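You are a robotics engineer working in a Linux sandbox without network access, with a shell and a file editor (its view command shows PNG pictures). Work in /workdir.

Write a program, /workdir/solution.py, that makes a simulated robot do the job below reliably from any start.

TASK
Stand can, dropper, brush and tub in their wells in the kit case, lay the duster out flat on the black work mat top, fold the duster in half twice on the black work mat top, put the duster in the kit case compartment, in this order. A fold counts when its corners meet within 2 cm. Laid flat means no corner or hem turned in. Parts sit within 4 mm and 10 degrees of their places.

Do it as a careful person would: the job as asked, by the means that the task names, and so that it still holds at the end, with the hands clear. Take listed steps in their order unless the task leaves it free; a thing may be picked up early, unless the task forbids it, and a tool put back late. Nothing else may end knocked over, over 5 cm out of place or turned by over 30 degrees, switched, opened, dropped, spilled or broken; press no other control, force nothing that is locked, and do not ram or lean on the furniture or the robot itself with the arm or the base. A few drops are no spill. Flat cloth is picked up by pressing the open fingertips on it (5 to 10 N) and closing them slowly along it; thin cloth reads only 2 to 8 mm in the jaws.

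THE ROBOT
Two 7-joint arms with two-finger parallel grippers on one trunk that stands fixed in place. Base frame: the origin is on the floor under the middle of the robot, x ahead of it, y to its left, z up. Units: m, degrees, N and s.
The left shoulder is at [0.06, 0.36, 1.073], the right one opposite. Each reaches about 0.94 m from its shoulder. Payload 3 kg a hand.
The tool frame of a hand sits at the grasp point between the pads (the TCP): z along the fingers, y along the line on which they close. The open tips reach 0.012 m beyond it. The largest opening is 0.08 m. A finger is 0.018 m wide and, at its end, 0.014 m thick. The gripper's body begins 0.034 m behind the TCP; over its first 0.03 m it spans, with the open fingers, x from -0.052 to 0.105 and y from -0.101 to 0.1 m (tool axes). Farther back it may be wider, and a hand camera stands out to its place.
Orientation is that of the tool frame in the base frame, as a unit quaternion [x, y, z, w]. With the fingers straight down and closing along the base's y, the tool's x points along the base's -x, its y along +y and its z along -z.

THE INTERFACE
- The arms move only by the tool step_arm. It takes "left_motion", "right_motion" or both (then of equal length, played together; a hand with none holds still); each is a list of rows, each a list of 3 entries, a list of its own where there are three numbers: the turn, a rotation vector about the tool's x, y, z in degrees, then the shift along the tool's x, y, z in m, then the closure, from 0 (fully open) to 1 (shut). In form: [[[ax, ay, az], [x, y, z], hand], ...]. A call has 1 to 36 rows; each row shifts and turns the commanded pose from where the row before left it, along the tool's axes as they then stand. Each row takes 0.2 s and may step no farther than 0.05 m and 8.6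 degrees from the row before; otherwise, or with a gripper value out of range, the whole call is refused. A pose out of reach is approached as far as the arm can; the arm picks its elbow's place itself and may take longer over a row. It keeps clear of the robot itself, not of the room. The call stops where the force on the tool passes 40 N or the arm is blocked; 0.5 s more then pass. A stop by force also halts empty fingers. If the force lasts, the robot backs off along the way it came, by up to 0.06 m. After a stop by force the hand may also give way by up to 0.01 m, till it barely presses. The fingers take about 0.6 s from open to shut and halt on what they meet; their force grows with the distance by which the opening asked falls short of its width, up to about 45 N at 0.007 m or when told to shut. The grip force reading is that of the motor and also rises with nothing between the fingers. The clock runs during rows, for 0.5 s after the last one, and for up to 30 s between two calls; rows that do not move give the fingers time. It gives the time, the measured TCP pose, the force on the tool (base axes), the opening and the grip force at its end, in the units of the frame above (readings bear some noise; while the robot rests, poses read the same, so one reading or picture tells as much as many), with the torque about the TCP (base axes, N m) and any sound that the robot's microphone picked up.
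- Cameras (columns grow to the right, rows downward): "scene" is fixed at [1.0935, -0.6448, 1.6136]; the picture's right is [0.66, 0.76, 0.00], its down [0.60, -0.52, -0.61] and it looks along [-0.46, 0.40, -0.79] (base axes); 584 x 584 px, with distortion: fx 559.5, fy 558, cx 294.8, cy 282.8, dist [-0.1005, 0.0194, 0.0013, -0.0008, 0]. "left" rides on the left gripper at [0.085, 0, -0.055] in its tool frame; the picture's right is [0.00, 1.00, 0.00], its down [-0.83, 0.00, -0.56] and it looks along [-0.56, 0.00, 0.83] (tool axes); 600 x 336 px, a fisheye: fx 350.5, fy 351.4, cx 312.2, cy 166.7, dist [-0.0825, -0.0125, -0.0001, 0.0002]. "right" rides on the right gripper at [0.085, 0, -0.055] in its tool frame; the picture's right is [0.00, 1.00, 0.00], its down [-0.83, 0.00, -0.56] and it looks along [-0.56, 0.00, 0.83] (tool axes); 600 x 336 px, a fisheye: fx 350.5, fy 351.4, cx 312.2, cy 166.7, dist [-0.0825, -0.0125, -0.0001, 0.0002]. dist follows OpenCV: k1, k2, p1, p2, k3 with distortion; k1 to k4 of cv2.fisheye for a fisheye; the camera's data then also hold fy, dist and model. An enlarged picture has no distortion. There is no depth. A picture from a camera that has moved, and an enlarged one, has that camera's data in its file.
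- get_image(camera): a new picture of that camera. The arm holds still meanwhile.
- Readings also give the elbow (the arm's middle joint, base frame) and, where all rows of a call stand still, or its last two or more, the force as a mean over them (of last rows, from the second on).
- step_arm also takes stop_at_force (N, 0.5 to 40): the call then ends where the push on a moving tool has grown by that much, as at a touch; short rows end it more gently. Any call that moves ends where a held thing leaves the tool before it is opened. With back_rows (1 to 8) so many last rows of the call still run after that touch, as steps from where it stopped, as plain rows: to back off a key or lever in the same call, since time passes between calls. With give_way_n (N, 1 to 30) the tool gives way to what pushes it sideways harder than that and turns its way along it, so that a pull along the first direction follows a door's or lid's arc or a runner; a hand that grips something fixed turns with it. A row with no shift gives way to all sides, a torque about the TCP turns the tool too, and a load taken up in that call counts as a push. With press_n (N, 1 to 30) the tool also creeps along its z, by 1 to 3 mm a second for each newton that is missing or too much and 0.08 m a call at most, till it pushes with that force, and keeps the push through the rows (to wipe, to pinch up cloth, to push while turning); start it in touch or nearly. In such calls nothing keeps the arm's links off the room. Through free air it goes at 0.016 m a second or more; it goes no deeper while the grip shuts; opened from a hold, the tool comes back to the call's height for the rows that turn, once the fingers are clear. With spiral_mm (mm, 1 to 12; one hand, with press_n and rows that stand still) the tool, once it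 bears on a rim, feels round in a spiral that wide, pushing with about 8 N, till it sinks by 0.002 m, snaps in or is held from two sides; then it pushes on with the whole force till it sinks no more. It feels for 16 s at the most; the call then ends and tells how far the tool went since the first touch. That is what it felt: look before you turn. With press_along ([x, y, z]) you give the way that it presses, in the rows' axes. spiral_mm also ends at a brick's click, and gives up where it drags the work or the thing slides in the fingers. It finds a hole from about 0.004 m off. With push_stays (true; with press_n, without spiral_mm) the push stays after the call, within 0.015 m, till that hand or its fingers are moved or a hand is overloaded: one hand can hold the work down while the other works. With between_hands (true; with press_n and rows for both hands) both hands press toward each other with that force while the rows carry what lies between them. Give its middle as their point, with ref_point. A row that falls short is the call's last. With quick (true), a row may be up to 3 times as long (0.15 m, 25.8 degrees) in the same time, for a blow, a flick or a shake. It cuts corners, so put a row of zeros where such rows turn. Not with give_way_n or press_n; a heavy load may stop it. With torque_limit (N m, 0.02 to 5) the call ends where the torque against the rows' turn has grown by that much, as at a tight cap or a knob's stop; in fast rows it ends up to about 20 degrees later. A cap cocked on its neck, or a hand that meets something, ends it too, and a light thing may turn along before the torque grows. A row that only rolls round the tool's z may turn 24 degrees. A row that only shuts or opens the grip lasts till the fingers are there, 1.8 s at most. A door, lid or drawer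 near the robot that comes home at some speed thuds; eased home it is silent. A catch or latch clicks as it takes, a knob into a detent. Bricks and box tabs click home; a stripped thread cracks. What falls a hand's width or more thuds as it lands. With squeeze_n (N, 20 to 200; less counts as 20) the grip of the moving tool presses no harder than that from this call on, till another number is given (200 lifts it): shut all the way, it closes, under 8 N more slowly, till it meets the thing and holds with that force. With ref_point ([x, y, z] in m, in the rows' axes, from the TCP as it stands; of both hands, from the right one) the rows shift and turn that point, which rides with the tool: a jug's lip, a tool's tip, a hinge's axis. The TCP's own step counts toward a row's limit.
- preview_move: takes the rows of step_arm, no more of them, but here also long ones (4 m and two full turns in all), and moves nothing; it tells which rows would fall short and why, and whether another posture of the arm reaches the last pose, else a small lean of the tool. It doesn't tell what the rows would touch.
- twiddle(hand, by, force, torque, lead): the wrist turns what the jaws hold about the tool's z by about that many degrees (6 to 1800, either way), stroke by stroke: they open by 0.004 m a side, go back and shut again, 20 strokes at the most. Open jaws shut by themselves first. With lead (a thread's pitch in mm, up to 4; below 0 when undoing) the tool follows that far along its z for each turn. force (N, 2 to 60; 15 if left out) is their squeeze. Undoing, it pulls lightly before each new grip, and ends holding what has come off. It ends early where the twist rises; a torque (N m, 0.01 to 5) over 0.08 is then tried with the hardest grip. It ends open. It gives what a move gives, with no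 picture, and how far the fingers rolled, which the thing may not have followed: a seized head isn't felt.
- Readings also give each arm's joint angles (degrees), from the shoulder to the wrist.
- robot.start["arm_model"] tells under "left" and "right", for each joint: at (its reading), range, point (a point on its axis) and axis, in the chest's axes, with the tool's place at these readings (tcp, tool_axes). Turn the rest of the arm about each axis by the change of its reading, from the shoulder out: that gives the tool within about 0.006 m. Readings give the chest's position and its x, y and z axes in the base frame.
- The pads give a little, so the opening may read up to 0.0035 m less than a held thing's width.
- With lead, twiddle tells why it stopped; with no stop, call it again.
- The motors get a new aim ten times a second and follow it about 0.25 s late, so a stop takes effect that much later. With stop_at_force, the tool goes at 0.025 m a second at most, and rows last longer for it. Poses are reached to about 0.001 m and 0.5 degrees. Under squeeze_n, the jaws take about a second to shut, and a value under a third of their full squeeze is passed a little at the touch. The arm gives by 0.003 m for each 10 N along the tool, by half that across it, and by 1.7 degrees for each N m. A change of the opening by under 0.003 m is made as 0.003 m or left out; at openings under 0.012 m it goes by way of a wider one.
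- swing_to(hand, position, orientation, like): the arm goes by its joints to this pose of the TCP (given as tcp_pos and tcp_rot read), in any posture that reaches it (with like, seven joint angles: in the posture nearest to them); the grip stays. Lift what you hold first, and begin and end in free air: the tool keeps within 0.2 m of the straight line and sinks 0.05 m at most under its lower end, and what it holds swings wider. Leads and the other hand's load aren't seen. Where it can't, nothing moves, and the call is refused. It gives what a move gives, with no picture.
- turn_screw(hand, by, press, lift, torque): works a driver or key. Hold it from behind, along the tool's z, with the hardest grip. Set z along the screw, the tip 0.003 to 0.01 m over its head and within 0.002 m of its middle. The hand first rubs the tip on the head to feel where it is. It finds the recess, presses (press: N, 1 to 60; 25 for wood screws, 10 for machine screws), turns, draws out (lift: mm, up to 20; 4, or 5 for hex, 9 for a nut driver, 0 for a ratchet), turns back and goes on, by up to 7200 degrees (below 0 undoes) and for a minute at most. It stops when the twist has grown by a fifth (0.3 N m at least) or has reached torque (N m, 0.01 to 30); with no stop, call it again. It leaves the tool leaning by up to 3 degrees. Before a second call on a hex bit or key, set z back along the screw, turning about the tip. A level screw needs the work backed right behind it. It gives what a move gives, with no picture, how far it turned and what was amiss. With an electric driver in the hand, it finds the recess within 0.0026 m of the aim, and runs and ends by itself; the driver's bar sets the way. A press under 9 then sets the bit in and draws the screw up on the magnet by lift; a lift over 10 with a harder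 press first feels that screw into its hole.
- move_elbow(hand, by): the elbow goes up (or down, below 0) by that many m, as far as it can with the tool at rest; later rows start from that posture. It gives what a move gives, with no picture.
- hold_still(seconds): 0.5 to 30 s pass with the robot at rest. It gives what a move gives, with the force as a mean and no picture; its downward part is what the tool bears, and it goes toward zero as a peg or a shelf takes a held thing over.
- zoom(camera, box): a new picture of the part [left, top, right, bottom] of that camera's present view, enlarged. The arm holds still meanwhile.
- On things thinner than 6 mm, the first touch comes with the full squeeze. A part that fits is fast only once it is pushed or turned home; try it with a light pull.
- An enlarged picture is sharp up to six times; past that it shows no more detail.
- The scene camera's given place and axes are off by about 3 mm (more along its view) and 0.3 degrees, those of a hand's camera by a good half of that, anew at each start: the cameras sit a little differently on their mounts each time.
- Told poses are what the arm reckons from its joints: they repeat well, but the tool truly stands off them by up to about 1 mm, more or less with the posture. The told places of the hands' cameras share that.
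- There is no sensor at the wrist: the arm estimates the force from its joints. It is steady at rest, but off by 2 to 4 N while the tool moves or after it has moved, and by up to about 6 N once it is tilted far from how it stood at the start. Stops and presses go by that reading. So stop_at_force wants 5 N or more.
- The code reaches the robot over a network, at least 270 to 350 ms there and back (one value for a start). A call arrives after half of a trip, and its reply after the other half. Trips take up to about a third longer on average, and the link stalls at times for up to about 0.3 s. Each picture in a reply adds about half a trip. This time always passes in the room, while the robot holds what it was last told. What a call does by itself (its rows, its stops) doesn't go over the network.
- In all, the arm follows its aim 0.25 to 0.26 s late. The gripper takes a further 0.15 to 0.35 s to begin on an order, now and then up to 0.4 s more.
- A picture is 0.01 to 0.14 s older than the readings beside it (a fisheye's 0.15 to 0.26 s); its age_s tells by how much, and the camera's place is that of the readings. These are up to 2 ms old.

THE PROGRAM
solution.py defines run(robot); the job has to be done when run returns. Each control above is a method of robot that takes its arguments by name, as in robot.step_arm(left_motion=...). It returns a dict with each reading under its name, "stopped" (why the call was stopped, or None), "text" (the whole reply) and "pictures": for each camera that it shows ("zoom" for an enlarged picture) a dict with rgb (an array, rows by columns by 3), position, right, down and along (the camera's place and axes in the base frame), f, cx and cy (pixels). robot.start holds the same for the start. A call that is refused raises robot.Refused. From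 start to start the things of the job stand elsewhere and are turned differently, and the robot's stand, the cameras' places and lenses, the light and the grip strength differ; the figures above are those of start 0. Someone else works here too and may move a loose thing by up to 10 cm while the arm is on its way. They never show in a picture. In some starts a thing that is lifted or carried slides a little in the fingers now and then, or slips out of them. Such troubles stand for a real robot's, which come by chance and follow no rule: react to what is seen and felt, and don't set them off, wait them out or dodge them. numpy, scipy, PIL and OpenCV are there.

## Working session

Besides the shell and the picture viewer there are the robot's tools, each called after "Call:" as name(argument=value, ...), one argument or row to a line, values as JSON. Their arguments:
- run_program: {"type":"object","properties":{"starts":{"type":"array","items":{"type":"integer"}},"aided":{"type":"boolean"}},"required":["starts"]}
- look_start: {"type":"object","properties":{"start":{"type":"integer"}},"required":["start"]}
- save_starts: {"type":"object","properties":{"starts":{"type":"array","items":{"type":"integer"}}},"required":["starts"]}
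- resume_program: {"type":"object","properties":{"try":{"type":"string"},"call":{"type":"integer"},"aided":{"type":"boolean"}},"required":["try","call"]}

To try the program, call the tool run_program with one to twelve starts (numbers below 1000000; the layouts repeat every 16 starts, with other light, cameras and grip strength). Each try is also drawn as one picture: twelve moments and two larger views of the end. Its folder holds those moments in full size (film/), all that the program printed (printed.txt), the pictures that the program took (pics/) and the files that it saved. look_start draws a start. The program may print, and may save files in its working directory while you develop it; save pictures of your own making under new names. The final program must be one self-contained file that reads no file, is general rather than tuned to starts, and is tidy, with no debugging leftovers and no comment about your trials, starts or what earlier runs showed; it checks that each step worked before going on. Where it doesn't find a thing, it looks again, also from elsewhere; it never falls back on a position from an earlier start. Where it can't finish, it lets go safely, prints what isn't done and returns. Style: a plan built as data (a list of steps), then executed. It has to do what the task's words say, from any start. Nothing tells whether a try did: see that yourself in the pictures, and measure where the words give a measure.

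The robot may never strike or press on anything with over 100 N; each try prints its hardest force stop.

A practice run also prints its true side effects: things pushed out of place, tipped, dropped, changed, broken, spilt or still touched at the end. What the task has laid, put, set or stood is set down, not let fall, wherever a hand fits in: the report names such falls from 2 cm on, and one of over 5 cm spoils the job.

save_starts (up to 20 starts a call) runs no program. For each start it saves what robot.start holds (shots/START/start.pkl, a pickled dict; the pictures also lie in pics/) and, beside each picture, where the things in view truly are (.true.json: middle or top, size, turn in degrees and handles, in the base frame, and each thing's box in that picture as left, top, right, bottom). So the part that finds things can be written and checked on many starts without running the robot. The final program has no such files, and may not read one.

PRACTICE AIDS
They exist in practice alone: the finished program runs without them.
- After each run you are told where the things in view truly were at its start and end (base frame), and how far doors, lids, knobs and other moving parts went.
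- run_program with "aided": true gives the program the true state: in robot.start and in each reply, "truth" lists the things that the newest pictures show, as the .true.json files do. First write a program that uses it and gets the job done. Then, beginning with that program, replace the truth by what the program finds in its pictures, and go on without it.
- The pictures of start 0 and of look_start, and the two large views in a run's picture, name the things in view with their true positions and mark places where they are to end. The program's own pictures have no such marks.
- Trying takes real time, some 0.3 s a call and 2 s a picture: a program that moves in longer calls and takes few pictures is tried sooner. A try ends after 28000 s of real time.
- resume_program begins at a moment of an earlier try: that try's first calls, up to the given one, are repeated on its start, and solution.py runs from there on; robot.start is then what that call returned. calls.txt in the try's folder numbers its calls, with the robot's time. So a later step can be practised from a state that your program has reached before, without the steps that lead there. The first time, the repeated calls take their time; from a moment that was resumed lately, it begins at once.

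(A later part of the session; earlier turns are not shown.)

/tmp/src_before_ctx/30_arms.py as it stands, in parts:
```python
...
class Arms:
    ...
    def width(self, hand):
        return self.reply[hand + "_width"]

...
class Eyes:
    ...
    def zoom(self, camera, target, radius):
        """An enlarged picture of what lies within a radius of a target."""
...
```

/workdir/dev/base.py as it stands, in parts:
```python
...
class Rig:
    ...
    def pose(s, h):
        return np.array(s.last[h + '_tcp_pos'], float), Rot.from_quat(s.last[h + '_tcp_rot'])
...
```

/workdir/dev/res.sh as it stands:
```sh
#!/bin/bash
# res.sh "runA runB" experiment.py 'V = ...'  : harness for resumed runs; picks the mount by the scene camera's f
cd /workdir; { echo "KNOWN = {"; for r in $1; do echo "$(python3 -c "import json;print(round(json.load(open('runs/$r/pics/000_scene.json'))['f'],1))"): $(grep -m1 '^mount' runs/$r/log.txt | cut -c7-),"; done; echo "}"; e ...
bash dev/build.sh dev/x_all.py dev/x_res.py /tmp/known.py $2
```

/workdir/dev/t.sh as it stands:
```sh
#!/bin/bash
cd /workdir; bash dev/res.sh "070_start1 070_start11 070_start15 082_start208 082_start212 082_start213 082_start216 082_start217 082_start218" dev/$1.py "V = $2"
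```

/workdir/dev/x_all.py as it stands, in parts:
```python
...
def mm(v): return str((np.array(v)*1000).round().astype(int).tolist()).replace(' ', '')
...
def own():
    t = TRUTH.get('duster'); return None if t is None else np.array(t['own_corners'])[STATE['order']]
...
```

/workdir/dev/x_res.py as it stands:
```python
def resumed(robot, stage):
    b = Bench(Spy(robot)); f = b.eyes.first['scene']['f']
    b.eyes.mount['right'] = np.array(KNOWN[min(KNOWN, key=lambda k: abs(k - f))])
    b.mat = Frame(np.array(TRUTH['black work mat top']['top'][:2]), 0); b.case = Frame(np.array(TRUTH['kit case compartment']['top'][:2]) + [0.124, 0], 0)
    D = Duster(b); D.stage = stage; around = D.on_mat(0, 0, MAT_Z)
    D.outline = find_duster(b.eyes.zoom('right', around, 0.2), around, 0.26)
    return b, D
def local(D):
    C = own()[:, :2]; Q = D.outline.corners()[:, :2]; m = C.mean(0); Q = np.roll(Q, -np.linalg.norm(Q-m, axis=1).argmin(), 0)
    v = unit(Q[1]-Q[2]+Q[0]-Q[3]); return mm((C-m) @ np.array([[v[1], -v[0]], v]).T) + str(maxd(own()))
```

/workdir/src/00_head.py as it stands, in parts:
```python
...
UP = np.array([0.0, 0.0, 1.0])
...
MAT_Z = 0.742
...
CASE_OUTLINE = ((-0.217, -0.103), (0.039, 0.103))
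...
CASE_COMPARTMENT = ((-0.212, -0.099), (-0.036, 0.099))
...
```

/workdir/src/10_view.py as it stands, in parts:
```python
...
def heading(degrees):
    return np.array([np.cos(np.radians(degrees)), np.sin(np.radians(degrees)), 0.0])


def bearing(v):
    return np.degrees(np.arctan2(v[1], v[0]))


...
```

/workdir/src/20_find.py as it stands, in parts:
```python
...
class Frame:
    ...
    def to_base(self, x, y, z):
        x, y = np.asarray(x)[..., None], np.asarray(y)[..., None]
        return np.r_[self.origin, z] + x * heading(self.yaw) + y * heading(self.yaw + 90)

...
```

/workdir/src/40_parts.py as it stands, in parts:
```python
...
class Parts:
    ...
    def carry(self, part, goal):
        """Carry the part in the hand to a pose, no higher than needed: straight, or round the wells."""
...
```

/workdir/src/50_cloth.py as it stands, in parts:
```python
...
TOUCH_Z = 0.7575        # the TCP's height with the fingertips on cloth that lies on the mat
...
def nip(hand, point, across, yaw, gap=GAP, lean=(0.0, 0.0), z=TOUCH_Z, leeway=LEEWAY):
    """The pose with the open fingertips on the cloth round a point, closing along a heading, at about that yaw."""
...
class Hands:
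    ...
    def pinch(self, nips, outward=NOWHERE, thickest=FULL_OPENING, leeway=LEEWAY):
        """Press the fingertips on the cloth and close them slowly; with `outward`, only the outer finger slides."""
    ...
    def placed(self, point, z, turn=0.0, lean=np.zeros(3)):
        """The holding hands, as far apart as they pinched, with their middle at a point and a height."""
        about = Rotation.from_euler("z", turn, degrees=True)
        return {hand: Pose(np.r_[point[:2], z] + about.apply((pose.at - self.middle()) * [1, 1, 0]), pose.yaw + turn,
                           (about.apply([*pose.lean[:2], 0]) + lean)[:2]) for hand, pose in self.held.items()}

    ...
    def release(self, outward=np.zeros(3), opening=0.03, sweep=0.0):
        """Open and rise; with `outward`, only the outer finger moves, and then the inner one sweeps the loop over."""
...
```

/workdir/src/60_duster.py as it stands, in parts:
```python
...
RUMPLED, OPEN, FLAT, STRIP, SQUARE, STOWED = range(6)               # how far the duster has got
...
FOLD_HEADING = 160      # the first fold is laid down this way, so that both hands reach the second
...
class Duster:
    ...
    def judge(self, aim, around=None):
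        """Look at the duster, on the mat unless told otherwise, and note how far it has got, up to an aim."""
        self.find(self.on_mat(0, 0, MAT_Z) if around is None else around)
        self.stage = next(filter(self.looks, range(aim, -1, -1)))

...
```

```bash
cd /workdir && cat dev/g.sh dev/x_g1.py; for d in runs/06[0-9]_* runs/07[0-9]_*; do echo "$d: $(grep -h '^V = ' $d/solution.py | cut -c1-150) :: $(tail -1 $d/printed.txt | cut -c1-200)"; done
```

```text
#!/bin/bash
cd /workdir; bash dev/res.sh "068_start4 068_start5 068_start6 068_start7 068_start9 068_start10 068_start14" dev/$1.py "V = $2"
def run(robot):
    b, D = resumed(robot, STRIP); A = b.arms; H = D.hands; STATE['order'] = [3, 2, 1, 0]
    corners = D.outline.corners(FOLD_HEADING + 180)
    closed, opened = corners[:2].mean(0), corners[2:].mean(0)
    toward = unit(corners[2] - corners[3]); across = np.cross(toward, UP)
    def leaning(hand, point, lean, side):
        return nip(hand, point, bearing(toward), bearing(across) - 90 - 90 * side, V.get('gap', STRIP_GAP), -side * lean * across[:2], TOUCH_Z + 0.001, leeway=0)
    def both(il, ll, ir, lr): return {'left': leaning('left', closed - il * across, ll, 1), 'right': leaning('right', opened + ir * across, lr, -1)}
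    def show(tag):
        for c in SHOULDERS: b.eyes.look(c)
        C = own(); t = unit(np.cross(UP, A.pose['left'].at - A.pose['right'].at)); a = np.cross(t, UP)
        if tag == 'lift': print(tag, mm((C - A.pose['right'].at) @ t), mm((C - A.pose['right'].at) @ a), [round(A.width(h) * 1e3, 1) for h in SHOULDERS], end=' ')
        else: print(tag, mm((C - C[3]) @ t), mm((C - C[3]) @ a), maxd(C), end=' ')
    if V.get('probe'):
        H.hover({h: p.shifted(0.03 * UP) for h, p in both(0, 24, 0, 24).items()})
        def ok(P):
            W = A.between({h: [p] for h, p in P.items()}, 0.1, 20)
            r = A.robot.preview_move(**{h+'_motion': A.rows(h, w) for h, w in W.items()}); t = ' '.join(str(v) for k, v in r.items() if 'fall short' in k)
            return '.' if not t else 'c' if 'other arm' in t or 'meet' in t else 'r' if 'reach' in t else '?'
        print(round(np.linalg.norm(closed - opened), 3), *[f"{ll}/{ir}:" + ''.join(ok(both(0.01, ll, ir / 1000, lr)) for lr in (14, 10, 7, 4, 0)) for ll in (25, 15) for ir in (9, 13, 17, 21)])
    H.pinch(both(*V['nips']), thickest=0.0055, leeway=0)
    length, turn = (DUSTER_SIDE - V.get('gap', STRIP_GAP)) / 2 + 0.005, -10
    toward = heading(bearing(toward) + turn)
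    if V.get('early'): H.lift(0.008); H.grip_anew(SHOULDERS)
    H.lift(0.04); show('lift'); H.lift(length + 0.03)
    H.drape(trailing_drape(length), end=D.on_mat(-0.06, -0.09, 0.765), toward=toward, turn=turn, trail=20); show('end')
runs/060_start14:  :: <run_path>.Trouble: the left arm fell short
runs/061_start14:  :: [[9,-10],[4,0],[-5,9],[-9,1]]25 5
runs/062_start14:  :: 23.5/8: w8.5 g42 d29; 19/8: w7.9 g28 d29; 15/8: w2.0 g42 d30; 19/3: w2.0 g42 d30; 19/13: w2.0 g30 d30; 23.5/8: w2.2 g21 d29; [[6,-4],[10,-9],[-3,4],[-13,8]]29
runs/063_start9:  :: 23.5/8: w6.7 g15 d17; 19/8: w4.3 g20 d17; 15/8: w4.3 g20 d16; 19/3: w4.1 g23 d17; 19/13: w4.1 g18 d16; 23.5/8: w4.1 g24 d17; [[9,-1],[3,-6],[-8,1],[-5,6]]17
runs/064_start12:  :: lift [[91,-9],[-91,21],[-87,24],[94,-3]] 186 [3.6, 4.2]; hang [[17,3],[-1,-3],[-14,4],[23,8]] 37 [3.6, 4.2]; draped [[113,7],[113,1],[101,11],[111,14]] 15 [3.6, 4.2]; 
runs/065_start7:  :: lift [[90,-7],[-90,19],[-87,24],[91,-5]] 183 [3.6, 4.4]; hang [[22,7],[5,0],[-14,5],[27,7]] 40 [3.6, 4.4]; draped [[112,10],[112,4],[98,16],[112,13]] 18 [3.8, 4.4]; 
runs/066_start13:  :: [True, True, True, True, True] 289
runs/067_start17:  :: [True, True, True, True, True] 68
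runs/068_start1:  :: f1 [6,2][4,1] w3.4/4.9 f2 15 [[0,4],[-8,3],[1,-8],[7,1]] w4.0 end 16
runs/068_start10:  :: f1 [8,2][1,0] w3.6/4.2 f2 24 [[-10,11],[1,-3],[0,-11],[8,2]] w4.6 end 22
runs/068_start12:  :: f1 [4,0][1,3] w3.9/4.5 f2 12 [[1,5],[-4,2],[0,-7],[4,0]] w4.5 end 9
runs/068_start14:  :: f1 [5,3][2,2] w3.2/3.6 f2 24 [[-3,-1],[-6,12],[5,-10],[3,-1]] w3.4 f2 24 [[-4,-2],[-3,16],[4,-8],[3,-6]] w2.0 f2 25 [[-3,-2],[-3,16],[3,-8],[3,-6]] w2.2 f2 24 [[-3,-3],[-3,16],[4,-7],[2,-6]] w2.0 end 
runs/068_start2:  :: f1 [7,2][1,3] w3.9/5.0 f2 12 [[0,4],[-6,2],[0,-7],[6,1]] w4.1 end 13
runs/068_start3:  :: f1 [8,2][2,2] w3.8/4.8 f2 11 [[-2,4],[-5,1],[1,-7],[5,2]] w4.5 end 12
runs/068_start4:  :: f1 [7,1][2,2] w3.6/4.3 f2 34 [[-16,13],[8,-6],[8,-11],[0,3]] w2.2 f2 33 [[-17,13],[8,-5],[8,-9],[0,1]] w2.2 f2 33 [[-18,12],[8,-4],[9,-8],[1,0]] w2.2 f2 34 [[-19,11],[8,-3],[10,-7],[1,-1]] w2.4 end 38
runs/068_start5:  :: f1 [9,1][3,1] w3.7/4.1 f2 32 [[-11,17],[-1,-5],[3,-12],[8,0]] w4.6 end 23
runs/068_start6:  :: f1 [6,3][4,-1] w3.6/3.9 f2 33 [[-11,17],[-2,-5],[5,-12],[9,1]] w4.5 end 23
runs/068_start7:  :: f1 [5,4][3,3] w3.8/3.6 f2 25 [[-4,10],[-10,6],[5,-13],[9,-3]] w2.0 f2 26 [[-5,11],[-10,8],[5,-12],[10,-8]] w2.0 f2 26 [[-4,11],[-10,9],[4,-11],[10,-8]] w2.0 f2 28 [[-3,12],[-10,9],[4,-11],[10,-10]] w2
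runs/068_start8:  :: f1 [6,1][2,1] w3.5/3.7 f2 16 [[-5,7],[-2,0],[3,-8],[5,1]] w3.5 f2 17 [[-5,7],[-3,1],[2,-8],[6,0]] w3.5 f2 17 [[-5,7],[-3,1],[3,-8],[5,0]] w3.5 f2 17 [[-5,8],[-3,0],[2,-8],[6,0]] w3.5 end 15
runs/068_start9:  :: f1 [8,2][4,3] w3.4/5.0 f2 23 [[2,2],[-12,3],[-1,-6],[11,1]] w2.2 f2 23 [[2,3],[-11,5],[-1,-3],[10,-6]] w2.3 f2 24 [[2,4],[-11,6],[-1,-2],[10,-7]] w2.2 f2 25 [[2,5],[-11,7],[-1,-3],[10,-8]] w2.2 end 27
runs/069_start7: V = dict(probe=1, nips=(0.010, 24, 0.013, 10)) :: lift [-90,92,89,-92] [-14,-10,-13,-20] [3.8, 4.4] end [1,3,14,0] [5,11,3,0] 14 
runs/070_start1:  :: f1 [6,1][2,0] w59.2/58.6 f1 [6,1][2,0] w4.7/3.8 f2 13 [[-3,6],[-2,1],[-2,-7],[7,1]] w2.0 f2 14 [[-3,8],[-2,2],[-2,-6],[6,-3]] w2.2 end 21
runs/070_start10:  :: f1 [8,3][2,1] w3.4/4.9
runs/070_start11:  :: f1 [4,6][4,6] w3.5/4.1 bulge right 24 f2 18 [[0,4],[-8,6],[1,-10],[8,0]] w2.3 f2 19 [[0,5],[-8,7],[1,-8],[7,-4]] w2.0 end 23
runs/070_start12:  :: f1 [4,-1][2,1] w3.3/4.8
runs/070_start14:  :: f1 [6,2][2,1] w3.8/4.5 f2 12 [[0,3],[-6,3],[1,-7],[5,2]] w4.0 end 14
runs/070_start15:  :: f1 [6,0][2,0] w60.8/58.5 f1 [6,0][2,0] w3.4/4.0 f2 14 [[-4,6],[-5,1],[3,-6],[6,0]] w3.2 end 38
runs/070_start4:  :: f1 [7,1][1,3] w3.8/4.1 f2 14 [[-1,6],[-6,2],[0,-6],[7,-2]] w4.3 end 13
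runs/070_start5:  :: f1 [9,1][3,1] w3.7/4.1 f2 12 [[-3,4],[-6,2],[2,-7],[7,1]] w4.9 end 13
runs/070_start6:  :: f1 [7,1][2,1] w3.3/3.9 f2 12 [[-2,2],[-4,0],[1,-7],[5,4]] w3.9 end 12
runs/070_start7:  :: f1 [6,2][2,2] w3.8/4.0 f2 26 [[-7,15],[-1,-6],[2,-10],[6,1]] w6.6 end 25
runs/070_start8:  :: f1 [7,2][2,2] w3.5/4.3 f2 11 [[0,2],[-6,1],[1,-7],[5,3]] w3.5 end 12
runs/070_start9:  :: f1 [6,1][3,-1] w4.7/4.5
runs/071_start1: V = dict(deeper=[(0.012,0.012)], pics=True) :: w2.0/g39/z756.7 w2.0/g40/z765.9 w2.0/g36/z757.2 w2.0/g36/z765.0 [[6,2],[-1,-7],[-2,0],[-4,5]]13 [[9,-7],[0,-7],[-2,3],[-6,11]]23 5 0.264
runs/072_start15: V = dict(deeper=[(0.012,0.012)], pics=True) :: w8.1/g12/z758.0 w3.0/g31/z766.4 w4.9/g24/z762.5 w3.6/g19/z766.5 [[6,0],[3,-6],[-5,0],[-4,5]]14 [[13,-5],[0,-2],[-7,0],[-6,7]]23 5 0.266
runs/073_start1: V = dict(depth=0.034, lean=6, pics=True) :: w9.1/g38/z757.0 w3.5/g16/z769.0 [[6,2],[-1,-7],[-2,0],[-4,5]]13 [[6,-10],[0,1],[0,10],[-6,-1]]21 5 0.26
runs/074_start15: V = dict(depth=0.034, lean=6, pics=True) :: w11.3/g28/z756.5 w4.6/g7/z765.7 [[6,0],[3,-6],[-5,0],[-4,5]]14 [[8,-10],[2,2],[-4,7],[-5,1]]21 5 0.264
runs/075_start1: V = dict(along=1, pics=True, yaw=60) :: <run_path>.Trouble: the right hand has pinched 0.0 mm of cloth
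runs/076_start1: V = dict(along=1, pics=True, yaw=60, gap=0.05, inset=0.010) :: w3.7/g39/z758.2 w3.4/g39/z832.0 w3.4/g39/z764.6 [[6,2],[-1,-7],[-2,0],[-4,5]]13 [[27,3],[-47,-21],[3,6],[17,12]]77 5 0.24
runs/077_start1: V = [dict(side=0.02), dict(side=-0.02), dict(lean=14), dict(lean=3), dict(depth=0.027)] :: w2.2/g36/z756.6 {'depth': 0.027} [[23,-28],[-7,3],[-7,11],[-9,15]]54
runs/078_start1: V = dict(lean=3, depth=0.020, pics=True) :: w2.0/g39/z757.7 w1.9/g39/z765.0 [[6,2],[-1,-7],[-2,0],[-4,5]]13 [[9,-6],[-1,-6],[-2,2],[-6,11]]23 5 0.263
runs/079_start15: V = dict(lean=3, depth=0.020, pics=True) :: w3.5/g31/z758.2 w3.4/g31/z763.8 [[6,0],[3,-6],[-5,0],[-4,5]]14 [[18,-20],[-2,3],[-9,5],[-7,11]]39 4 0.275
```

```bash
cd /workdir && cat src/25_outline.py; cat dev/x_pv.py | head -50; cat dev/x_s4.py; cat dev/x_res.py dev/res.sh
```

```text
# ---------------------------------------------------------------- the duster

DUSTER_SIDE = 0.268
CLOTH_Z = 0.745


class Outline:
    """The duster seen from above: its rim, counter-clockwise, in steps of a millimetre."""

    def __init__(self, rim):
        self.rim = rim
        flat = rim[:, :2].astype(np.float32)
        moments = cv2.moments(flat)
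        self.middle = np.array([moments["m10"] / moments["m00"], moments["m01"] / moments["m00"], CLOTH_Z])
        self.share = moments["m00"] / DUSTER_SIDE ** 2        # of the whole duster's area
        self.hull = np.sort(cv2.convexHull(flat, returnPoints=False).ravel())

    def corner_indices(self):
        """The four points of the rim that span the largest quadrilateral."""
        x, y = self.rim[self.hull, :2].T
        spans = ((x[None, :, None] - x[:, None, None]) * (y - y[:, None, None])
                 - (y[None, :, None] - y[:, None, None]) * (x - x[:, None, None]))
        a, c = np.unravel_index(np.ptp(spans, axis=2).argmax(), spans.shape[:2])
        return np.sort(self.hull[[a, c, spans[a, c].argmin(), spans[a, c].argmax()]])

    def corners(self, forward=0.0):
        """Near left, near right, far right and far left, for one who faces along a heading."""
        corners = self.rim[self.corner_indices()]
        ways = np.array([heading(forward + a) for a in (135, 225, 315, 45)])
        return max((np.roll(corners, k, 0) for k in range(4)), key=lambda turned: (turned * ways).sum())

    def beside(self, point, millimetres):
        """The point of the rim that far on from another."""
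        return self.rim[(np.linalg.norm(self.rim - point, axis=1).argmin() + millimetres) % len(self.rim)]

    def bluntest_corner(self):
        """The largest of the corners' angles."""
        arms = [[unit(self.beside(corner, k) - corner) for k in (-22, 22)] for corner in self.corners()]
        return np.degrees(np.arccos(min(a @ b for a, b in arms)))

    def has_sides(self, short, long):
        """Whether two sides lie within one range of lengths and two within another."""
        corners = self.corners()
        sides = np.sort(np.linalg.norm(corners - np.roll(corners, 1, 0), axis=1))
        return all(low < side < high for side, (low, high) in zip(sides, (short, short, long, long)))


def find_duster(view, around, reach, step=0.001):
    """The outline of the largest yellow patch near a place, or None."""
    plane = grid(around[:2] - reach, around[:2] + reach, step, CLOTH_Z)
    mask = (view.sample(plane, colour_map(view, "yellow")) > 0.5).astype(np.uint8)
    mask = cv2.morphologyEx(mask, cv2.MORPH_CLOSE, np.ones((3, 3), np.uint8))
    patch = max(cv2.findContours(mask, cv2.RETR_EXTERNAL, cv2.CHAIN_APPROX_NONE)[0], key=cv2.contourArea, default=None)
    if patch is None or cv2.contourArea(patch) * step ** 2 < 0.08 * DUSTER_SIDE ** 2:
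        return None
    rim = ndimage.gaussian_filter1d(plane[patch[:, 0, 1], patch[:, 0, 0]], 1.0, axis=0, mode="wrap")
    along = np.cumsum(np.linalg.norm(rim - np.roll(rim, 1, 0), axis=1))
    return Outline(np.stack([np.interp(np.arange(0, along[-1], 0.001), along, v, period=along[-1]) for v in rim.T], -1))
def run(robot):
    b = Bench(Spy(robot)); A = b.arms
    def pair(c, Hd, lr, ll, trail, z, sp=0.112):
        ac, t = heading(Hd), heading(Hd+90); c = np.r_[c, z]
        return {'left': Pose(c+sp/2*ac, Hd-180, (-ll*ac - trail*t)[:2], 0.06), 'right': Pose(c-sp/2*ac, Hd, (lr*ac - trail*t)[:2], 0.06)}
    P = pair([0.68,-0.15], 150, 22, 22, 0, 0.95, 0.2)
    A.move({h: [A.pose[h].raised_to(1.0), p] for h, p in P.items()}, step=0.048)
    def ok(P):
        W = A.between({h: [p] for h, p in P.items()}, 0.1, 20)
        r = A.robot.preview_move(**{h+'_motion': A.rows(h, w) for h, w in W.items()}); t = ' '.join(str(v) for k, v in r.items() if 'fall short' in k)
        log(t)
        return '.' if not t else 'c' if 'other arm' in t or 'meet' in t else 'r' if 'reach' in t else '?'
    for name, c, z, trail in (('pinch1', (0.729,-0.14), 0.76, 0), ('start1', (0.765,-0.085), 0.89, 20), ('end1', (0.71,-0.22), 0.765, 10), ('start4', (0.74,-0.085), 0.89, 20), ('end0', (0.66,-0.27), 0.765, 15)):
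        print(name, *[f'{Hd}:' + ''.join(ok(pair(c, Hd, lr, 25, trail, z)) for lr in (18, 14, 10, 6, 0)) for Hd in (160, 150, 140, 130)])
def stow2(self, depth=0.019, clear=0.006, lean=8, deeper=(), ease=0.012, pics=False, low=0.0, side=0.0, only=False):
    case, rim, middle, H, A = self.bench.case, self.outline.rim, self.outline.middle, self.hands, self.arms
    corners = self.outline.corners(FOLD_HEADING - 90)
    out, along = heading(bearing(corners[0] - corners[1]) + 90), heading(case.yaw - 90)
    middle = middle + side * np.cross(out, UP)
    edge = middle + out * ((rim - middle) @ out)[np.abs(np.cross(rim - middle, out)[:, 2]) < 0.012].max()
    x, wall = np.mean(CASE_COMPARTMENT, 0)[0] + 0.004, CASE_OUTLINE[1][1]
    gap = depth + clear
    def show():
        print(f"w{A.width('right')*1e3:.1f}/g{A.reply['right_gripper_force']:.0f}/z{A.pose['right'].at[2]*1e3:.1f}", end=' ')
        if pics: self.eyes.zoom('right', A.pose['right'].at - 0.008 * UP, 0.03); self.eyes.zoom('scene', A.pose['right'].at, 0.06)
    H.pinch({"right": nip("right", edge + (clear - gap / 2) * out, bearing(out), -30, gap, -lean * out[:2], TOUCH_Z + 0.002)}, {"right": out}); show()
    z0 = A.pose['right'].at[2]
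    for up, inward in deeper:
        raised = H.held['right'].shifted(up * UP - inward * out)
        A.move({'right': [raised]}, step=0.006)
        if pics: show()
        lowp = raised.raised_to(z0 + low)
        A.move({'right': [raised.opened(ease)] * 3 + [lowp.opened(ease)] + [lowp.opened(w) for w in (0.008, 0, 0, 0)]}, step=0.006)
        for _ in range(3):
            if (way := H.regrip('right', 0.08)): A.play({'right': way})
        H.held = {'right': A.pose['right'].opened(0)}; show()
    if only: return
    turn = (bearing(along) - bearing(out) + 180) % 360 - 180
    stations = ((0.11, 0.785, 0), (0.07, 0.815, -8), (0.035, 0.835, -12), (-0.02, 0.835, -12), (-0.08, 0.815, -8), (-0.125, 0.785, 0), (-0.158, 0.765, 8))
    way = [H.placed(H.middle() + 0.02 * out, 0.775)] + [H.placed(case.to_base(x, wall + y, 0), z, turn, lean * along) for y, z, lean in stations]
    H.carry(way, step=0.011); show()
    H.release(opening=0.022)
    self.judge(STOWED, case.to_base(x, 0, MAT_Z))
def run(robot):
    b, D = resumed(robot, SQUARE); a = local(D)
    stow2(D, **V); print(a, local(D), D.stage, round(D.outline.share, 3))
def stow3(self, inset=0.012, gap=0.026, lean=0, yaw=60, pics=False, thickest=0.08, stations=None, undo=True, dz=0.002):
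    case, rim, middle, H, A = self.bench.case, self.outline.rim, self.outline.middle, self.hands, self.arms
    corners = self.outline.corners(FOLD_HEADING - 90)
    out, along = heading(bearing(corners[0] - corners[1]) + 90), heading(case.yaw - 90)
    edge = middle + out * ((rim - middle) @ out)[np.abs(np.cross(rim - middle, out)[:, 2]) < 0.012].max()
    x, wall = np.mean(CASE_COMPARTMENT, 0)[0] + 0.004, CASE_OUTLINE[1][1]
    def show():
        print(f"w{A.width('right')*1e3:.1f}/g{A.reply['right_gripper_force']:.0f}/z{A.pose['right'].at[2]*1e3:.1f}", end=' ')
        if pics: self.eyes.look('right'); self.eyes.zoom('scene', A.pose['right'].at, 0.11)
    H.pinch({"right": nip("right", edge - inset * out, bearing(out) + 90, yaw, gap, -lean * out[:2], TOUCH_Z + dz)}, thickest=thickest); show()
    turn = (bearing(along) - bearing(out) + 180) % 360 - 180
    stations = stations or ((0.11, 0.785, 0), (0.07, 0.815, -8), (0.035, 0.835, -12), (-0.02, 0.835, -12), (-0.08, 0.815, -8), (-0.125, 0.785, 0), (-0.158, 0.765, 8))
    way = [H.placed(H.middle() + 0.02 * out, 0.775)] + [H.placed(case.to_base(x, wall + y, 0), z, turn, lean * along) for y, z, lean in stations]
    H.carry(way[:4], step=0.011); show(); H.carry(way[4:], step=0.011); show()
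    if undo: H.nips['right'] = H.nips['right'].shifted(0.002 * UP); H.unpinch(NOWHERE)
    else: H.release(opening=gap)
    self.judge(STOWED, case.to_base(x, 0, MAT_Z))
def run(robot):
    b, D = resumed(robot, SQUARE); a = local(D)
    (stow3 if V.pop('along', 0) else stow2)(D, **V); print(a, local(D), D.stage, round(D.outline.share, 3))
def run(robot):
    b, D = resumed(robot, SQUARE); a = local(D); H = D.hands
    if isinstance(V, list):
        for v in V:
            try: stow2(D, only=True, **v)
            except Trouble as e: print(e)
            H.unpinch(H.outward); D.look(D.on_mat(0, 0, MAT_Z)); print(v, local(D))
        return
    stow2(D, **V); print(a, local(D), D.stage, round(D.outline.share, 3))
def stow4(self, depth=0.019, clear=0.006, lean=8, stations=None, trace=True, step=0.011, first=(0.02, 0.775)):
    case, rim, middle, H, A = self.bench.case, self.outline.rim, self.outline.middle, self.hands, self.arms
    corners = self.outline.corners(FOLD_HEADING - 90)
    out, along = heading(bearing(corners[0] - corners[1]) + 90), heading(case.yaw - 90)
    edge = middle + out * ((rim - middle) @ out)[np.abs(np.cross(rim - middle, out)[:, 2]) < 0.012].max()
    x, wall = np.mean(CASE_COMPARTMENT, 0)[0] + 0.004, CASE_OUTLINE[1][1]
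    gap = depth + clear; C0 = own()
    def show(o):
        self.eyes.zoom('scene', A.pose['right'].at - 0.04 * o, 0.11); C = own()[::-1]; d = C - C[2]
        print(mm(d @ -o), mm(d @ np.cross(UP, o)), mm(C[:, 2] - MAT_Z), '|', end=' ')
    if trace: show(out)
    H.pinch({"right": nip("right", edge + (clear - gap / 2) * out, bearing(out), -30, gap, -lean * out[:2], TOUCH_Z + 0.002)}, {"right": out})
    print(f"w{A.width('right')*1e3:.1f}")
    if trace: show(out); print('pushed', mm((own() - C0)[::-1] @ -out))
    turn = (bearing(along) - bearing(out) + 180) % 360 - 180
    stations = stations or ((0.11, 0.785, 0), (0.07, 0.815, -8), (0.035, 0.835, -12), (-0.02, 0.835, -12), (-0.08, 0.815, -8), (-0.125, 0.785, 0), (-0.158, 0.765, 8))
    way = [H.placed(H.middle() + first[0] * out, first[1])] + [H.placed(case.to_base(x, wall + y, 0), z, turn, lean * along) for y, z, lean in stations]
    if trace:
        for k, at in enumerate(way): H.carry([at], step=step); show(along if k else out)
    else: H.carry(way, step=step)
    H.release(opening=0.022)
    self.judge(STOWED, case.to_base(x, 0, MAT_Z))
def run(robot):
    b, D = resumed(robot, SQUARE); a = local(D)
    stow4(D, **V); print(a, local(D), D.stage, round(D.outline.share, 3))
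def resumed(robot, stage):
    b = Bench(Spy(robot)); f = b.eyes.first['scene']['f']
    b.eyes.mount['right'] = np.array(KNOWN[min(KNOWN, key=lambda k: abs(k - f))])
    b.mat = Frame(np.array(TRUTH['black work mat top']['top'][:2]), 0); b.case = Frame(np.array(TRUTH['kit case compartment']['top'][:2]) + [0.124, 0], 0)
    D = Duster(b); D.stage = stage; around = D.on_mat(0, 0, MAT_Z)
    D.outline = find_duster(b.eyes.zoom('right', around, 0.2), around, 0.26)
    return b, D
def local(D):
    C = own()[:, :2]; Q = D.outline.corners()[:, :2]; m = C.mean(0); Q = np.roll(Q, -np.linalg.norm(Q-m, axis=1).argmin(), 0)
    v = unit(Q[1]-Q[2]+Q[0]-Q[3]); return mm((C-m) @ np.array([[v[1], -v[0]], v]).T) + str(maxd(own()))
#!/bin/bash
# res.sh "runA runB" experiment.py 'V = ...'  : harness for resumed runs; picks the mount by the scene camera's f
cd /workdir; { echo "KNOWN = {"; for r in $1; do echo "$(python3 -c "import json;print(round(json.load(open('runs/$r/pics/000_scene.json'))['f'],1))"): $(grep -m1 '^mount' runs/$r/log.txt | cut -c7-),"; done; echo "}"; echo "$3"; } > /tmp/known.py
bash dev/build.sh dev/x_all.py dev/x_res.py /tmp/known.py $2
```

```bash
cd /workdir && cat runs/081_start1/printed.txt; grep '^V = ' runs/081_start1/solution.py; cat runs/069_start7/printed.txt; cat runs/083_start1/printed.txt; ls runs/081_start1/pics runs/078_start1/pics runs/071_start1/pics | tail -60; head -c 1500 dev/x_s1.py; echo; head -c 1500 dev/x_s2.py; echo; head -c 1500 dev/x_s3.py
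```

```text
[12,7,0,10] [-3,-1,0,7] [3,3,1,2] | w2.0
[13,7,0,6] [-4,-1,0,7] [3,3,1,3] | pushed [12,11,11,7]
[12,7,0,3] [-5,-1,0,5] [3,3,1,3] | [14,8,0,3] [-4,-1,0,4] [3,3,1,3] | [14,8,0,4] [-5,-2,0,5] [3,3,1,4] | [15,8,0,5] [-4,-1,0,5] [3,3,1,3] | [16,9,0,5] [-5,-1,0,5] [1,0,-1,1] | [18,9,0,7] [-7,-1,0,8] [-1,-1,-1,9] | [7,7,0,1] [-8,-2,0,9] [26,10,3,9] | [16,9,0,1] [-7,-2,0,8] [7,5,3,3] | [[6,2],[-1,-7],[-2,0],[-4,5]]13 [[7,-7],[-1,-6],[-1,2],[-5,10]]22 5 0.264
V = dict()
0.128 25/9:....c 25/13:....c 25/17:....c 25/21:....c 15/9:.cccc 15/13:ccccc 15/17:ccccc 15/21:ccccc
lift [-90,92,89,-92] [-14,-10,-13,-20] [3.8, 4.4] end [1,3,14,0] [5,11,3,0] 14 x[-3,-1,0,7] y[12,7,0,10] z[3,3,1,2] c2[77,93] =13
3 (-20, -20) (-8, 0) 3 z3.2 x[-3,-1,0,8] y[12,7,0,10] z[3,3,1,3] c2[70,94] =13
3 (-20, -20) (8, 0) 3 z2.4 x[-5,-2,0,7] y[12,8,0,10] z[3,3,1,3] c2[78,93] =13
3 (-20, -20) (0, 8) 3 z2.5 x[-5,-1,0,8] y[12,7,0,10] z[3,3,1,2] c2[78,1] =13
3 (-20, -20) (0, -8) 3 z2.9 x[-4,-1,0,8] y[13,7,0,10] z[3,3,1,2] c2[78,94] =14
3 (-60, -60) (-8, 8) 3 z1.0 x[-3,-1,0,8] y[12,7,0,10] z[3,3,1,2] c2[71,2] =13
3 (-20, -20) (8, -8) 1.5 z3.1 x[-4,-2,0,8] y[13,8,0,10] z[4,3,1,2] c2[80,92] =14
3 (-20, -20) (-8, 8) 3 z2.4 x[-5,-2,0,7] y[13,8,0,11] z[4,3,1,2] c2[72,1] =15
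205_zoom.json
205_zoom.png
208_zoom.json
208_zoom.png

runs/078_start1/pics:
186_zoom.json
186_zoom.png
187_scene.json
187_scene.png
188_left.json
188_left.png
189_right.json
189_right.png
190_zoom.json
190_zoom.png
195_zoom.json
195_zoom.png
196_zoom.json
196_zoom.png
200_zoom.json
200_zoom.png
201_zoom.json
201_zoom.png
204_zoom.json
204_zoom.png

runs/081_start1/pics:
186_zoom.json
186_zoom.png
187_scene.json
187_scene.png
188_left.json
188_left.png
189_right.json
189_right.png
190_zoom.json
190_zoom.png
191_zoom.json
191_zoom.png
195_zoom.json
195_zoom.png
197_zoom.json
197_zoom.png
199_zoom.json
199_zoom.png
201_zoom.json
201_zoom.png
204_zoom.json
204_zoom.png
206_zoom.json
206_zoom.png
208_zoom.json
208_zoom.png
210_zoom.json
210_zoom.png
212_zoom.json
212_zoom.png
215_zoom.json
215_zoom.png
def stow(self, gap=0.036, lap=-0.005, lean=8, mode='sled', edge_at=-90, along_at=-90, step=0.014, z=0.80, trail=0, slide=1):
    case, rim, middle, H = self.bench.case, self.outline.rim, self.outline.middle, self.hands
    corners = self.outline.corners(FOLD_HEADING + edge_at)
    out, along = heading(bearing(corners[0] - corners[1]) + 90), heading(case.yaw - 90)
    edge = middle + out * ((rim - middle) @ out)[np.abs(np.cross(rim - middle, out)[:, 2]) < 0.012].max()
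    H.pinch({"right": nip("right", edge - (lap + gap/2) * out, bearing(out), -30 if edge_at == -90 else -120, gap, -lean * out[:2], TOUCH_Z + 0.002)}, {"right": out*slide})
    w = self.arms.width('right'); self.eyes.look('right'); log('   pinched', own())
    turn = (bearing(along) - bearing(out) + 180) % 360 - 180
    x, wall = np.mean(CASE_COMPARTMENT, 0)[0] + 0.008, CASE_OUTLINE[1][1]
    if mode == 'sled':
        stations = ((0.09, 0.78), (0.04, z-0.005), (0, z), (-0.08, z-0.005), (-0.125, 0.778), (-0.158, 0.765))
        def rel():
            self.eyes.look('right'); C = own(); v = -heading(self.arms.pose['right'].yaw - 90); d = C - C.mean(0); return mm(d @ np.array([[v[1], -v[0], 0], v]).T)
        T = [rel()]
        for k, at in enumerate([H.placed(H.middle() + 0.02 * out, 0.775)] + [H.placed(case.to_base(x, wall + y, 0), z_, turn, (lean-trail) * along) for y, z_ in stations]):
            H.carry([at], step=step)
            if k in (1, 3, 4, 5): T.append(rel()); self.eyes.zoom('scene', self.arms.pose
def stow(self, stations, gap=0.029, step=0.014, pics=(), lean=8, dx=0.004):
    case, rim, middle, H = self.bench.case, self.outline.rim, self.outline.middle, self.hands
    corners = self.outline.corners(FOLD_HEADING - 90)
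    out, along = heading(bearing(corners[0] - corners[1]) + 90), heading(case.yaw - 90)
    edge = middle + out * ((rim - middle) @ out)[np.abs(np.cross(rim - middle, out)[:, 2]) < 0.012].max()
    x, wall = np.mean(CASE_COMPARTMENT, 0)[0] + dx, CASE_OUTLINE[1][1]
    target = case.to_base(x, wall, 0.77)
    H.pinch({"right": nip("right", edge - 0.009 * out, bearing(out), -30, gap, -8 * out[:2], TOUCH_Z + 0.002)}, {"right": out})
    w = self.arms.width('right')
    turn = (bearing(along) - bearing(out) + 180) % 360 - 180
    way = [H.placed(H.middle() + 0.02 * out, 0.775)] + [H.placed(case.to_base(x, wall + y, 0), z, turn, lean * along) for y, z, lean in stations]
    if pics:
        for k, at in enumerate(way):
            H.carry([at], step=step)
            if k in pics: self.eyes.zoom('scene', target + [0, 0.02, 0.02], 0.12); self.eyes.look('right')
    else: H.carry(way, step=step)
    H.release(opening=0.022)
    self.judge(STOWED, case.to_base(x, 0, MAT_Z)); print('w', round(w*1e3, 1), 'case', mm(np.array(TRUTH['kit case compartment']['top'][:2]) + [0.124, 0] - case.origin))
def run(robot):
    b, D = resumed(robot, SQUARE); a = local(D)
    stow(D, **V); print(a, local(D), D.stage, round(D.outline.share, 3))

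def run(robot):
    b, D = resumed(robot, STRIP); A = b.arms; H = D.hands
    if D.outline.share > 0.4: D.judge(STRIP); D.fold_again()
    print(local(D))
    for depth, lean, clear in V:
        rim, middle = D.outline.rim, D.outline.middle; corners = D.outline.corners(FOLD_HEADING - 90)
        out = heading(bearing(corners[0] - corners[1]) + 90)
        edge = middle + out * ((rim - middle) @ out)[np.abs(np.cross(rim - middle, out)[:, 2]) < 0.012].max()
        gap = (depth + clear) / 1000
        try: H.pinch({"right": nip("right", edge - (depth / 1000 - gap / 2) * out, bearing(out), -30, gap, -lean * out[:2], TOUCH_Z + 0.002)}, {"right": out})
        except Trouble: pass
        w, g = A.width('right'), A.reply['right_gripper_force']; b.eyes.look('right')
        H.unpinch(H.outward); D.look(D.on_mat(0, 0, MAT_Z)); print(f"{depth}/{lean}: w{w*1e3:.1f} g{g:.0f} d{maxd(own())};", end=' ')
    print(local(D))
```

```bash
cd /workdir && cat runs/077_start1/printed.txt; cat dev/mont.py; ls runs/07[1-4]_*/pics runs/079*/pics | grep png | tr '\n' ' '; python3 dev/mont.py /tmp/m.png 4 380 runs/078_start1/pics/{195,196}_zoom.png runs/079_start15/pics/*zoom.png
```

```text
w2.0/g39/z756.8 {'side': 0.02} [[6,0],[0,-7],[-2,1],[-4,6]]14
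w2.2/g19/z756.8 {'side': -0.02} [[23,-31],[-6,4],[-7,11],[-9,16]]57
w1.9/g39/z757.6 {'lean': 14} [[23,-32],[-7,4],[-7,12],[-9,16]]58
w2.2/g20/z757.0 {'lean': 3} [[23,-30],[-7,3],[-7,12],[-9,15]]55
w2.2/g36/z756.6 {'depth': 0.027} [[23,-28],[-7,3],[-7,11],[-9,15]]54
import sys
from PIL import Image, ImageDraw
import os
out, cols, size = sys.argv[1], int(sys.argv[2]), int(sys.argv[3])
fs = sys.argv[4:]
ims=[Image.open(f).convert('RGB') for f in fs]
ims=[i.resize((size, int(size*i.height/i.width)), Image.LANCZOS) for i in ims]
h=max(i.height for i in ims)
m=Image.new('RGB',(cols*size,h*((len(ims)+cols-1)//cols)))
for k,i in enumerate(ims):
    ImageDraw.Draw(i).text((3,3),os.path.basename(fs[k])[:-4],fill=(255,0,255))
    m.paste(i,((k%cols)*size,(k//cols)*h))
m.save(out)
185_zoom.png 186_scene.png 187_left.png 188_right.png 189_zoom.png 193_zoom.png 194_zoom.png 196_zoom.png 197_zoom.png 199_zoom.png 200_zoom.png 204_zoom.png 205_zoom.png 208_zoom.png 185_zoom.png 186_scene.png 187_left.png 188_right.png 189_zoom.png 193_zoom.png 194_zoom.png 196_zoom.png 197_zoom.png 201_zoom.png 202_zoom.png 205_zoom.png 206_zoom.png 210_zoom.png 186_zoom.png 187_scene.png 188_left.png 189_right.png 190_zoom.png 194_zoom.png 195_zoom.png 199_zoom.png 200_zoom.png 203_zoom.png 186_zoom.png 187_scene.png 188_left.png 189_right.png 190_zoom.png 194_zoom.png 195_zoom.png 199_zoom.png 200_zoom.png 203_zoom.png 186_zoom.png 187_scene.png 188_left.png 189_right.png 190_zoom.png 195_zoom.png 196_zoom.png 200_zoom.png 201_zoom.png 204_zoom.png 
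```

View /tmp/m.png

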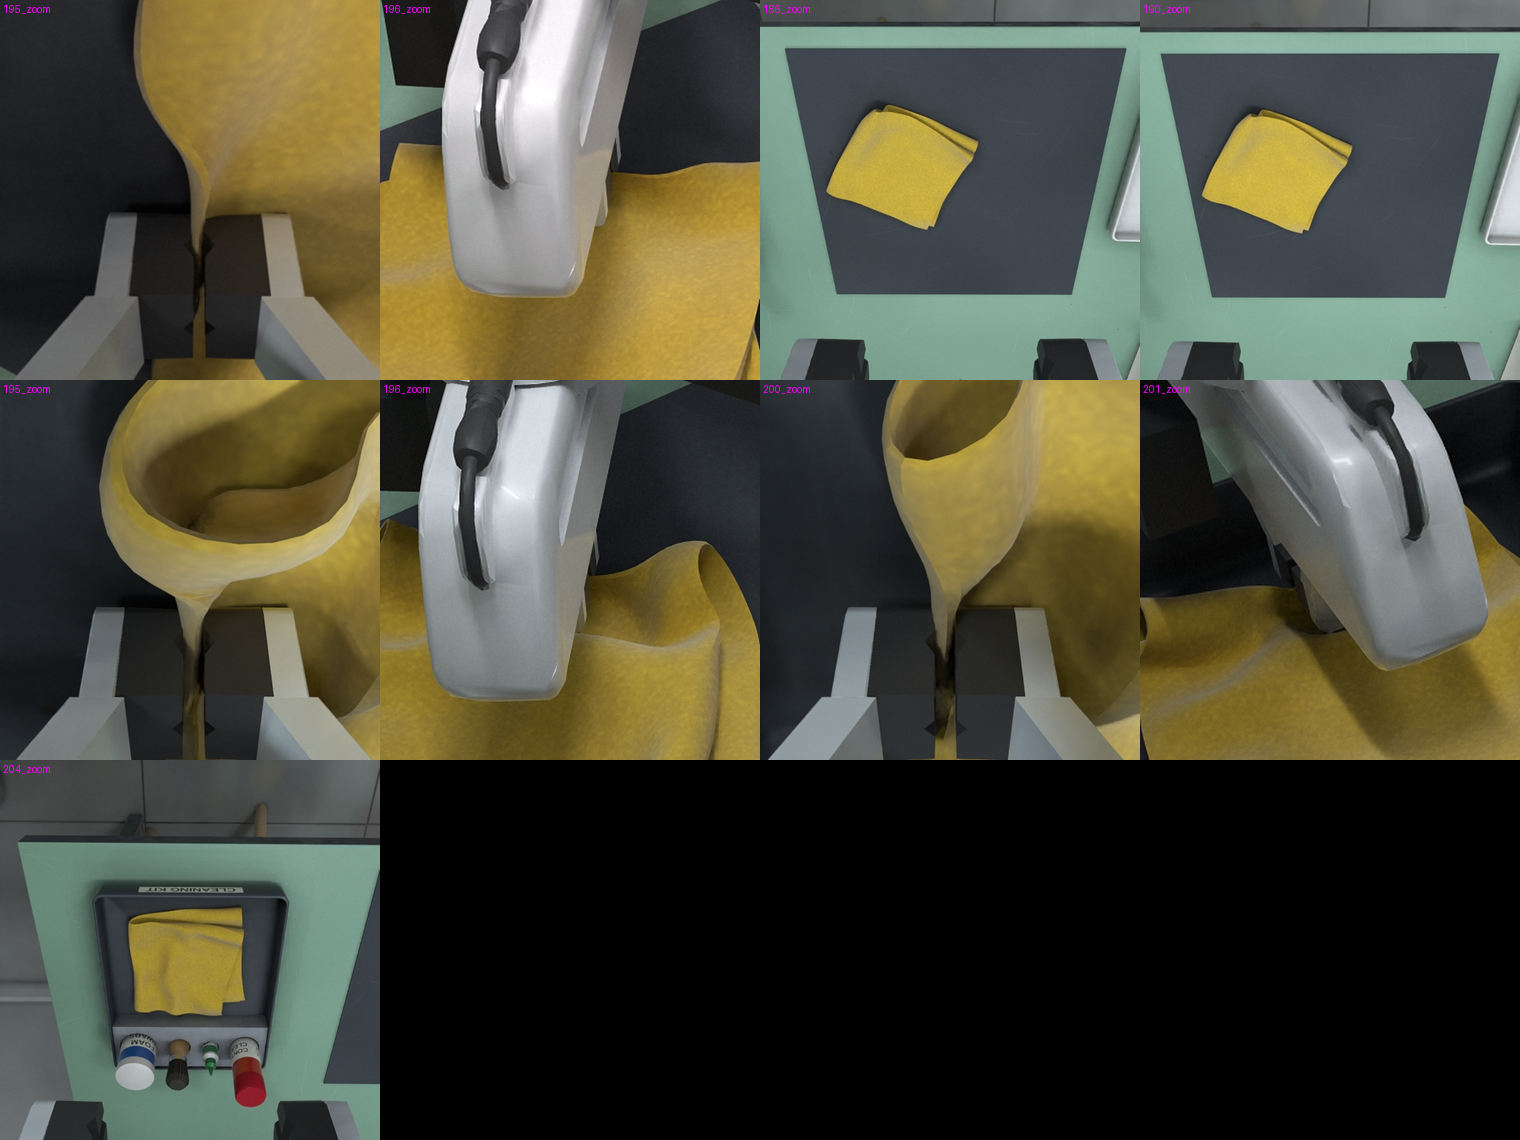

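```bash
cd /workdir && cat > dev/x_s5.py <<'EOF'
def stow5(self, depth=0.032, clear=0.004, lean=3, pics=False, force=7, stations=None, rel=0.022, first=(0.02, 0.775), trace=False, ease=False):
    case, rim, middle, H, A = self.bench.case, self.outline.rim, self.outline.middle, self.hands, self.arms
    corners = self.outline.corners(FOLD_HEADING - 90)
    out, along = heading(bearing(corners[0] - corners[1]) + 90), heading(case.yaw - 90)
    edge = middle + out * ((rim - middle) @ out)[np.abs(np.cross(rim - middle, out)[:, 2]) < 0.012].max()
    x, wall = np.mean(CASE_COMPARTMENT, 0)[0] + 0.004, CASE_OUTLINE[1][1]
    gap = depth + clear; C0 = own()
    def show(o, tag=''):
        self.eyes.zoom('scene', A.pose['right'].at - 0.04 * o, 0.11); C = own()[::-1]; d = C - C[2]
        print(tag, f"w{A.width('right')*1e3:.1f}/g{A.reply['right_gripper_force']:.0f}/z{A.pose['right'].at[2]*1e3:.1f}", mm(d @ -o), mm(d @ np.cross(UP, o)), '|', end=' ')
        if pics: self.eyes.zoom('right', A.pose['right'].at - 0.008 * UP, 0.04)
    H.pinch({"right": nip("right", edge + (clear - gap / 2) * out, bearing(out), -30, gap, -lean * out[:2], TOUCH_Z + 0.002)}, {"right": out})
    show(out); print('pushed', mm((own() - C0)[::-1] @ -out))
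    turn = (bearing(along) - bearing(out) + 180) % 360 - 180
    sh = depth - 0.019
    stations = stations or ((0.11, 0.785, 0), (0.07, 0.815, -8), (0.035, 0.835, -12), (-0.02, 0.835, -12), (-0.08, 0.815, -8), (-0.125 + sh, 0.785, 0), (-0.158 + sh, 0.765, 8))
    way = [H.placed(H.middle() + first[0] * out, first[1])] + [H.placed(case.to_base(x, wall + y, 0), z, turn, (l + lean - 8) * along) for y, z, l in stations]
    if trace:
        H.carry(way[:4], step=0.011); show(along); H.carry(way[4:], step=0.011); show(along)
    else: H.carry(way, step=0.011)
    H.release(along, opening=rel + 0.008, sweep=0.008)
    self.judge(STOWED, case.to_base(x, 0, MAT_Z))
def run(robot):
    b, D = resumed(robot, SQUARE); a = local(D)
    stow5(D, **V); print(a, local(D), D.stage, round(D.outline.share, 3))
EOF
bash dev/t.sh x_s5 "dict(pics=True, trace=True)"
```

```text
(no output)
```

Call:
resume_program(
  try="070_start1",
  call=148,
  aided=true,
)

```text
start 1: the program ran to its end; ended at 350 s after 18 calls; force stops 0; side effects: none; picture: runs/084_start1/film.png
truly, at the start (base frame, m): spray can middle [0.773, -0.356, 0.794], turned -177.0 degrees; oil dropper middle [0.687, -0.364, 0.777], turned 154.0 degrees; dusting brush middle [0.614, -0.33, 0.786], turned 77.0 degrees; swab tub middle [0.942, -0.356, 0.779], turned -161.0 degrees; duster middle [0.738, 0.13, 0.756], its own corners [[0.653, 0.221, 0.746], [0.634, 0.039, 0.745], [0.844, 0.04, 0.745], [0.845, 0.221, 0.745]], 54% lying open; black work mat top top [0.78, -0.145, 0.742], turned -90.0 degrees; kit case compartment top [0.725, -0.517, 0.744], turned -90.0 degrees; rag dish middle [0.74, 0.13, 0.751], turned -90.0 degrees; new battery middle [0.67, 0.288, 0.771], turned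 -82.0 degrees; kit case middle [0.76, -0.517, 0.757], turned -90.0 degrees; thick lens middle [0.768, 0.36, 0.85], turned -90.0 degrees
truly, at the end (base frame, m): spray can middle [0.851, -0.447, 0.798], turned -177.0 degrees; oil dropper middle [0.851, -0.492, 0.781], turned 136.0 degrees; dusting brush middle [0.849, -0.534, 0.789], turned 118.0 degrees; swab tub middle [0.85, -0.588, 0.783], turned -120.0 degrees; duster middle [0.734, -0.517, 0.749], its own corners [[0.798, -0.458, 0.748], [0.802, -0.456, 0.745], [0.801, -0.452, 0.747], [0.79, -0.455, 0.748]], 26% lying open; black work mat top top [0.78, -0.145, 0.742], turned -90.0 degrees; kit case compartment top [0.725, -0.518, 0.744], turned -90.0 degrees; new battery middle [0.67, 0.288, 0.771], turned -82.0 degrees; thick lens middle [0.768, 0.36, 0.85], turned -90.0 degrees; reflector cup middle [0.768, 0.36, 0.833], turned -90.0 degrees; lantern head middle [0.768, 0.36, 0.825], turned -90.0 degrees; light puck middle [0.768, 0.36, 0.826], turned -90.0 degrees; rag dish middle [0.74, 0.13, 0.751], turned -90.0 degrees; lantern body middle [0.768, 0.36, 0.769], turned -90.0 degrees
 w8.5/g39/z757.3 [12,7,0,8] [-5,-1,0,7] | pushed [7,7,7,5]
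 w3.0/g39/z832.3 [5,8,0,-4] [-6,-1,0,4] |  w3.1/g39/z766.8 [1,4,0,-3] [-12,-1,0,-4] | [[6,2],[-1,-7],[-2,0],[-4,5]]13 [[0,-3],[4,-1],[3,3],[-8,0]]12 5 0.247
```

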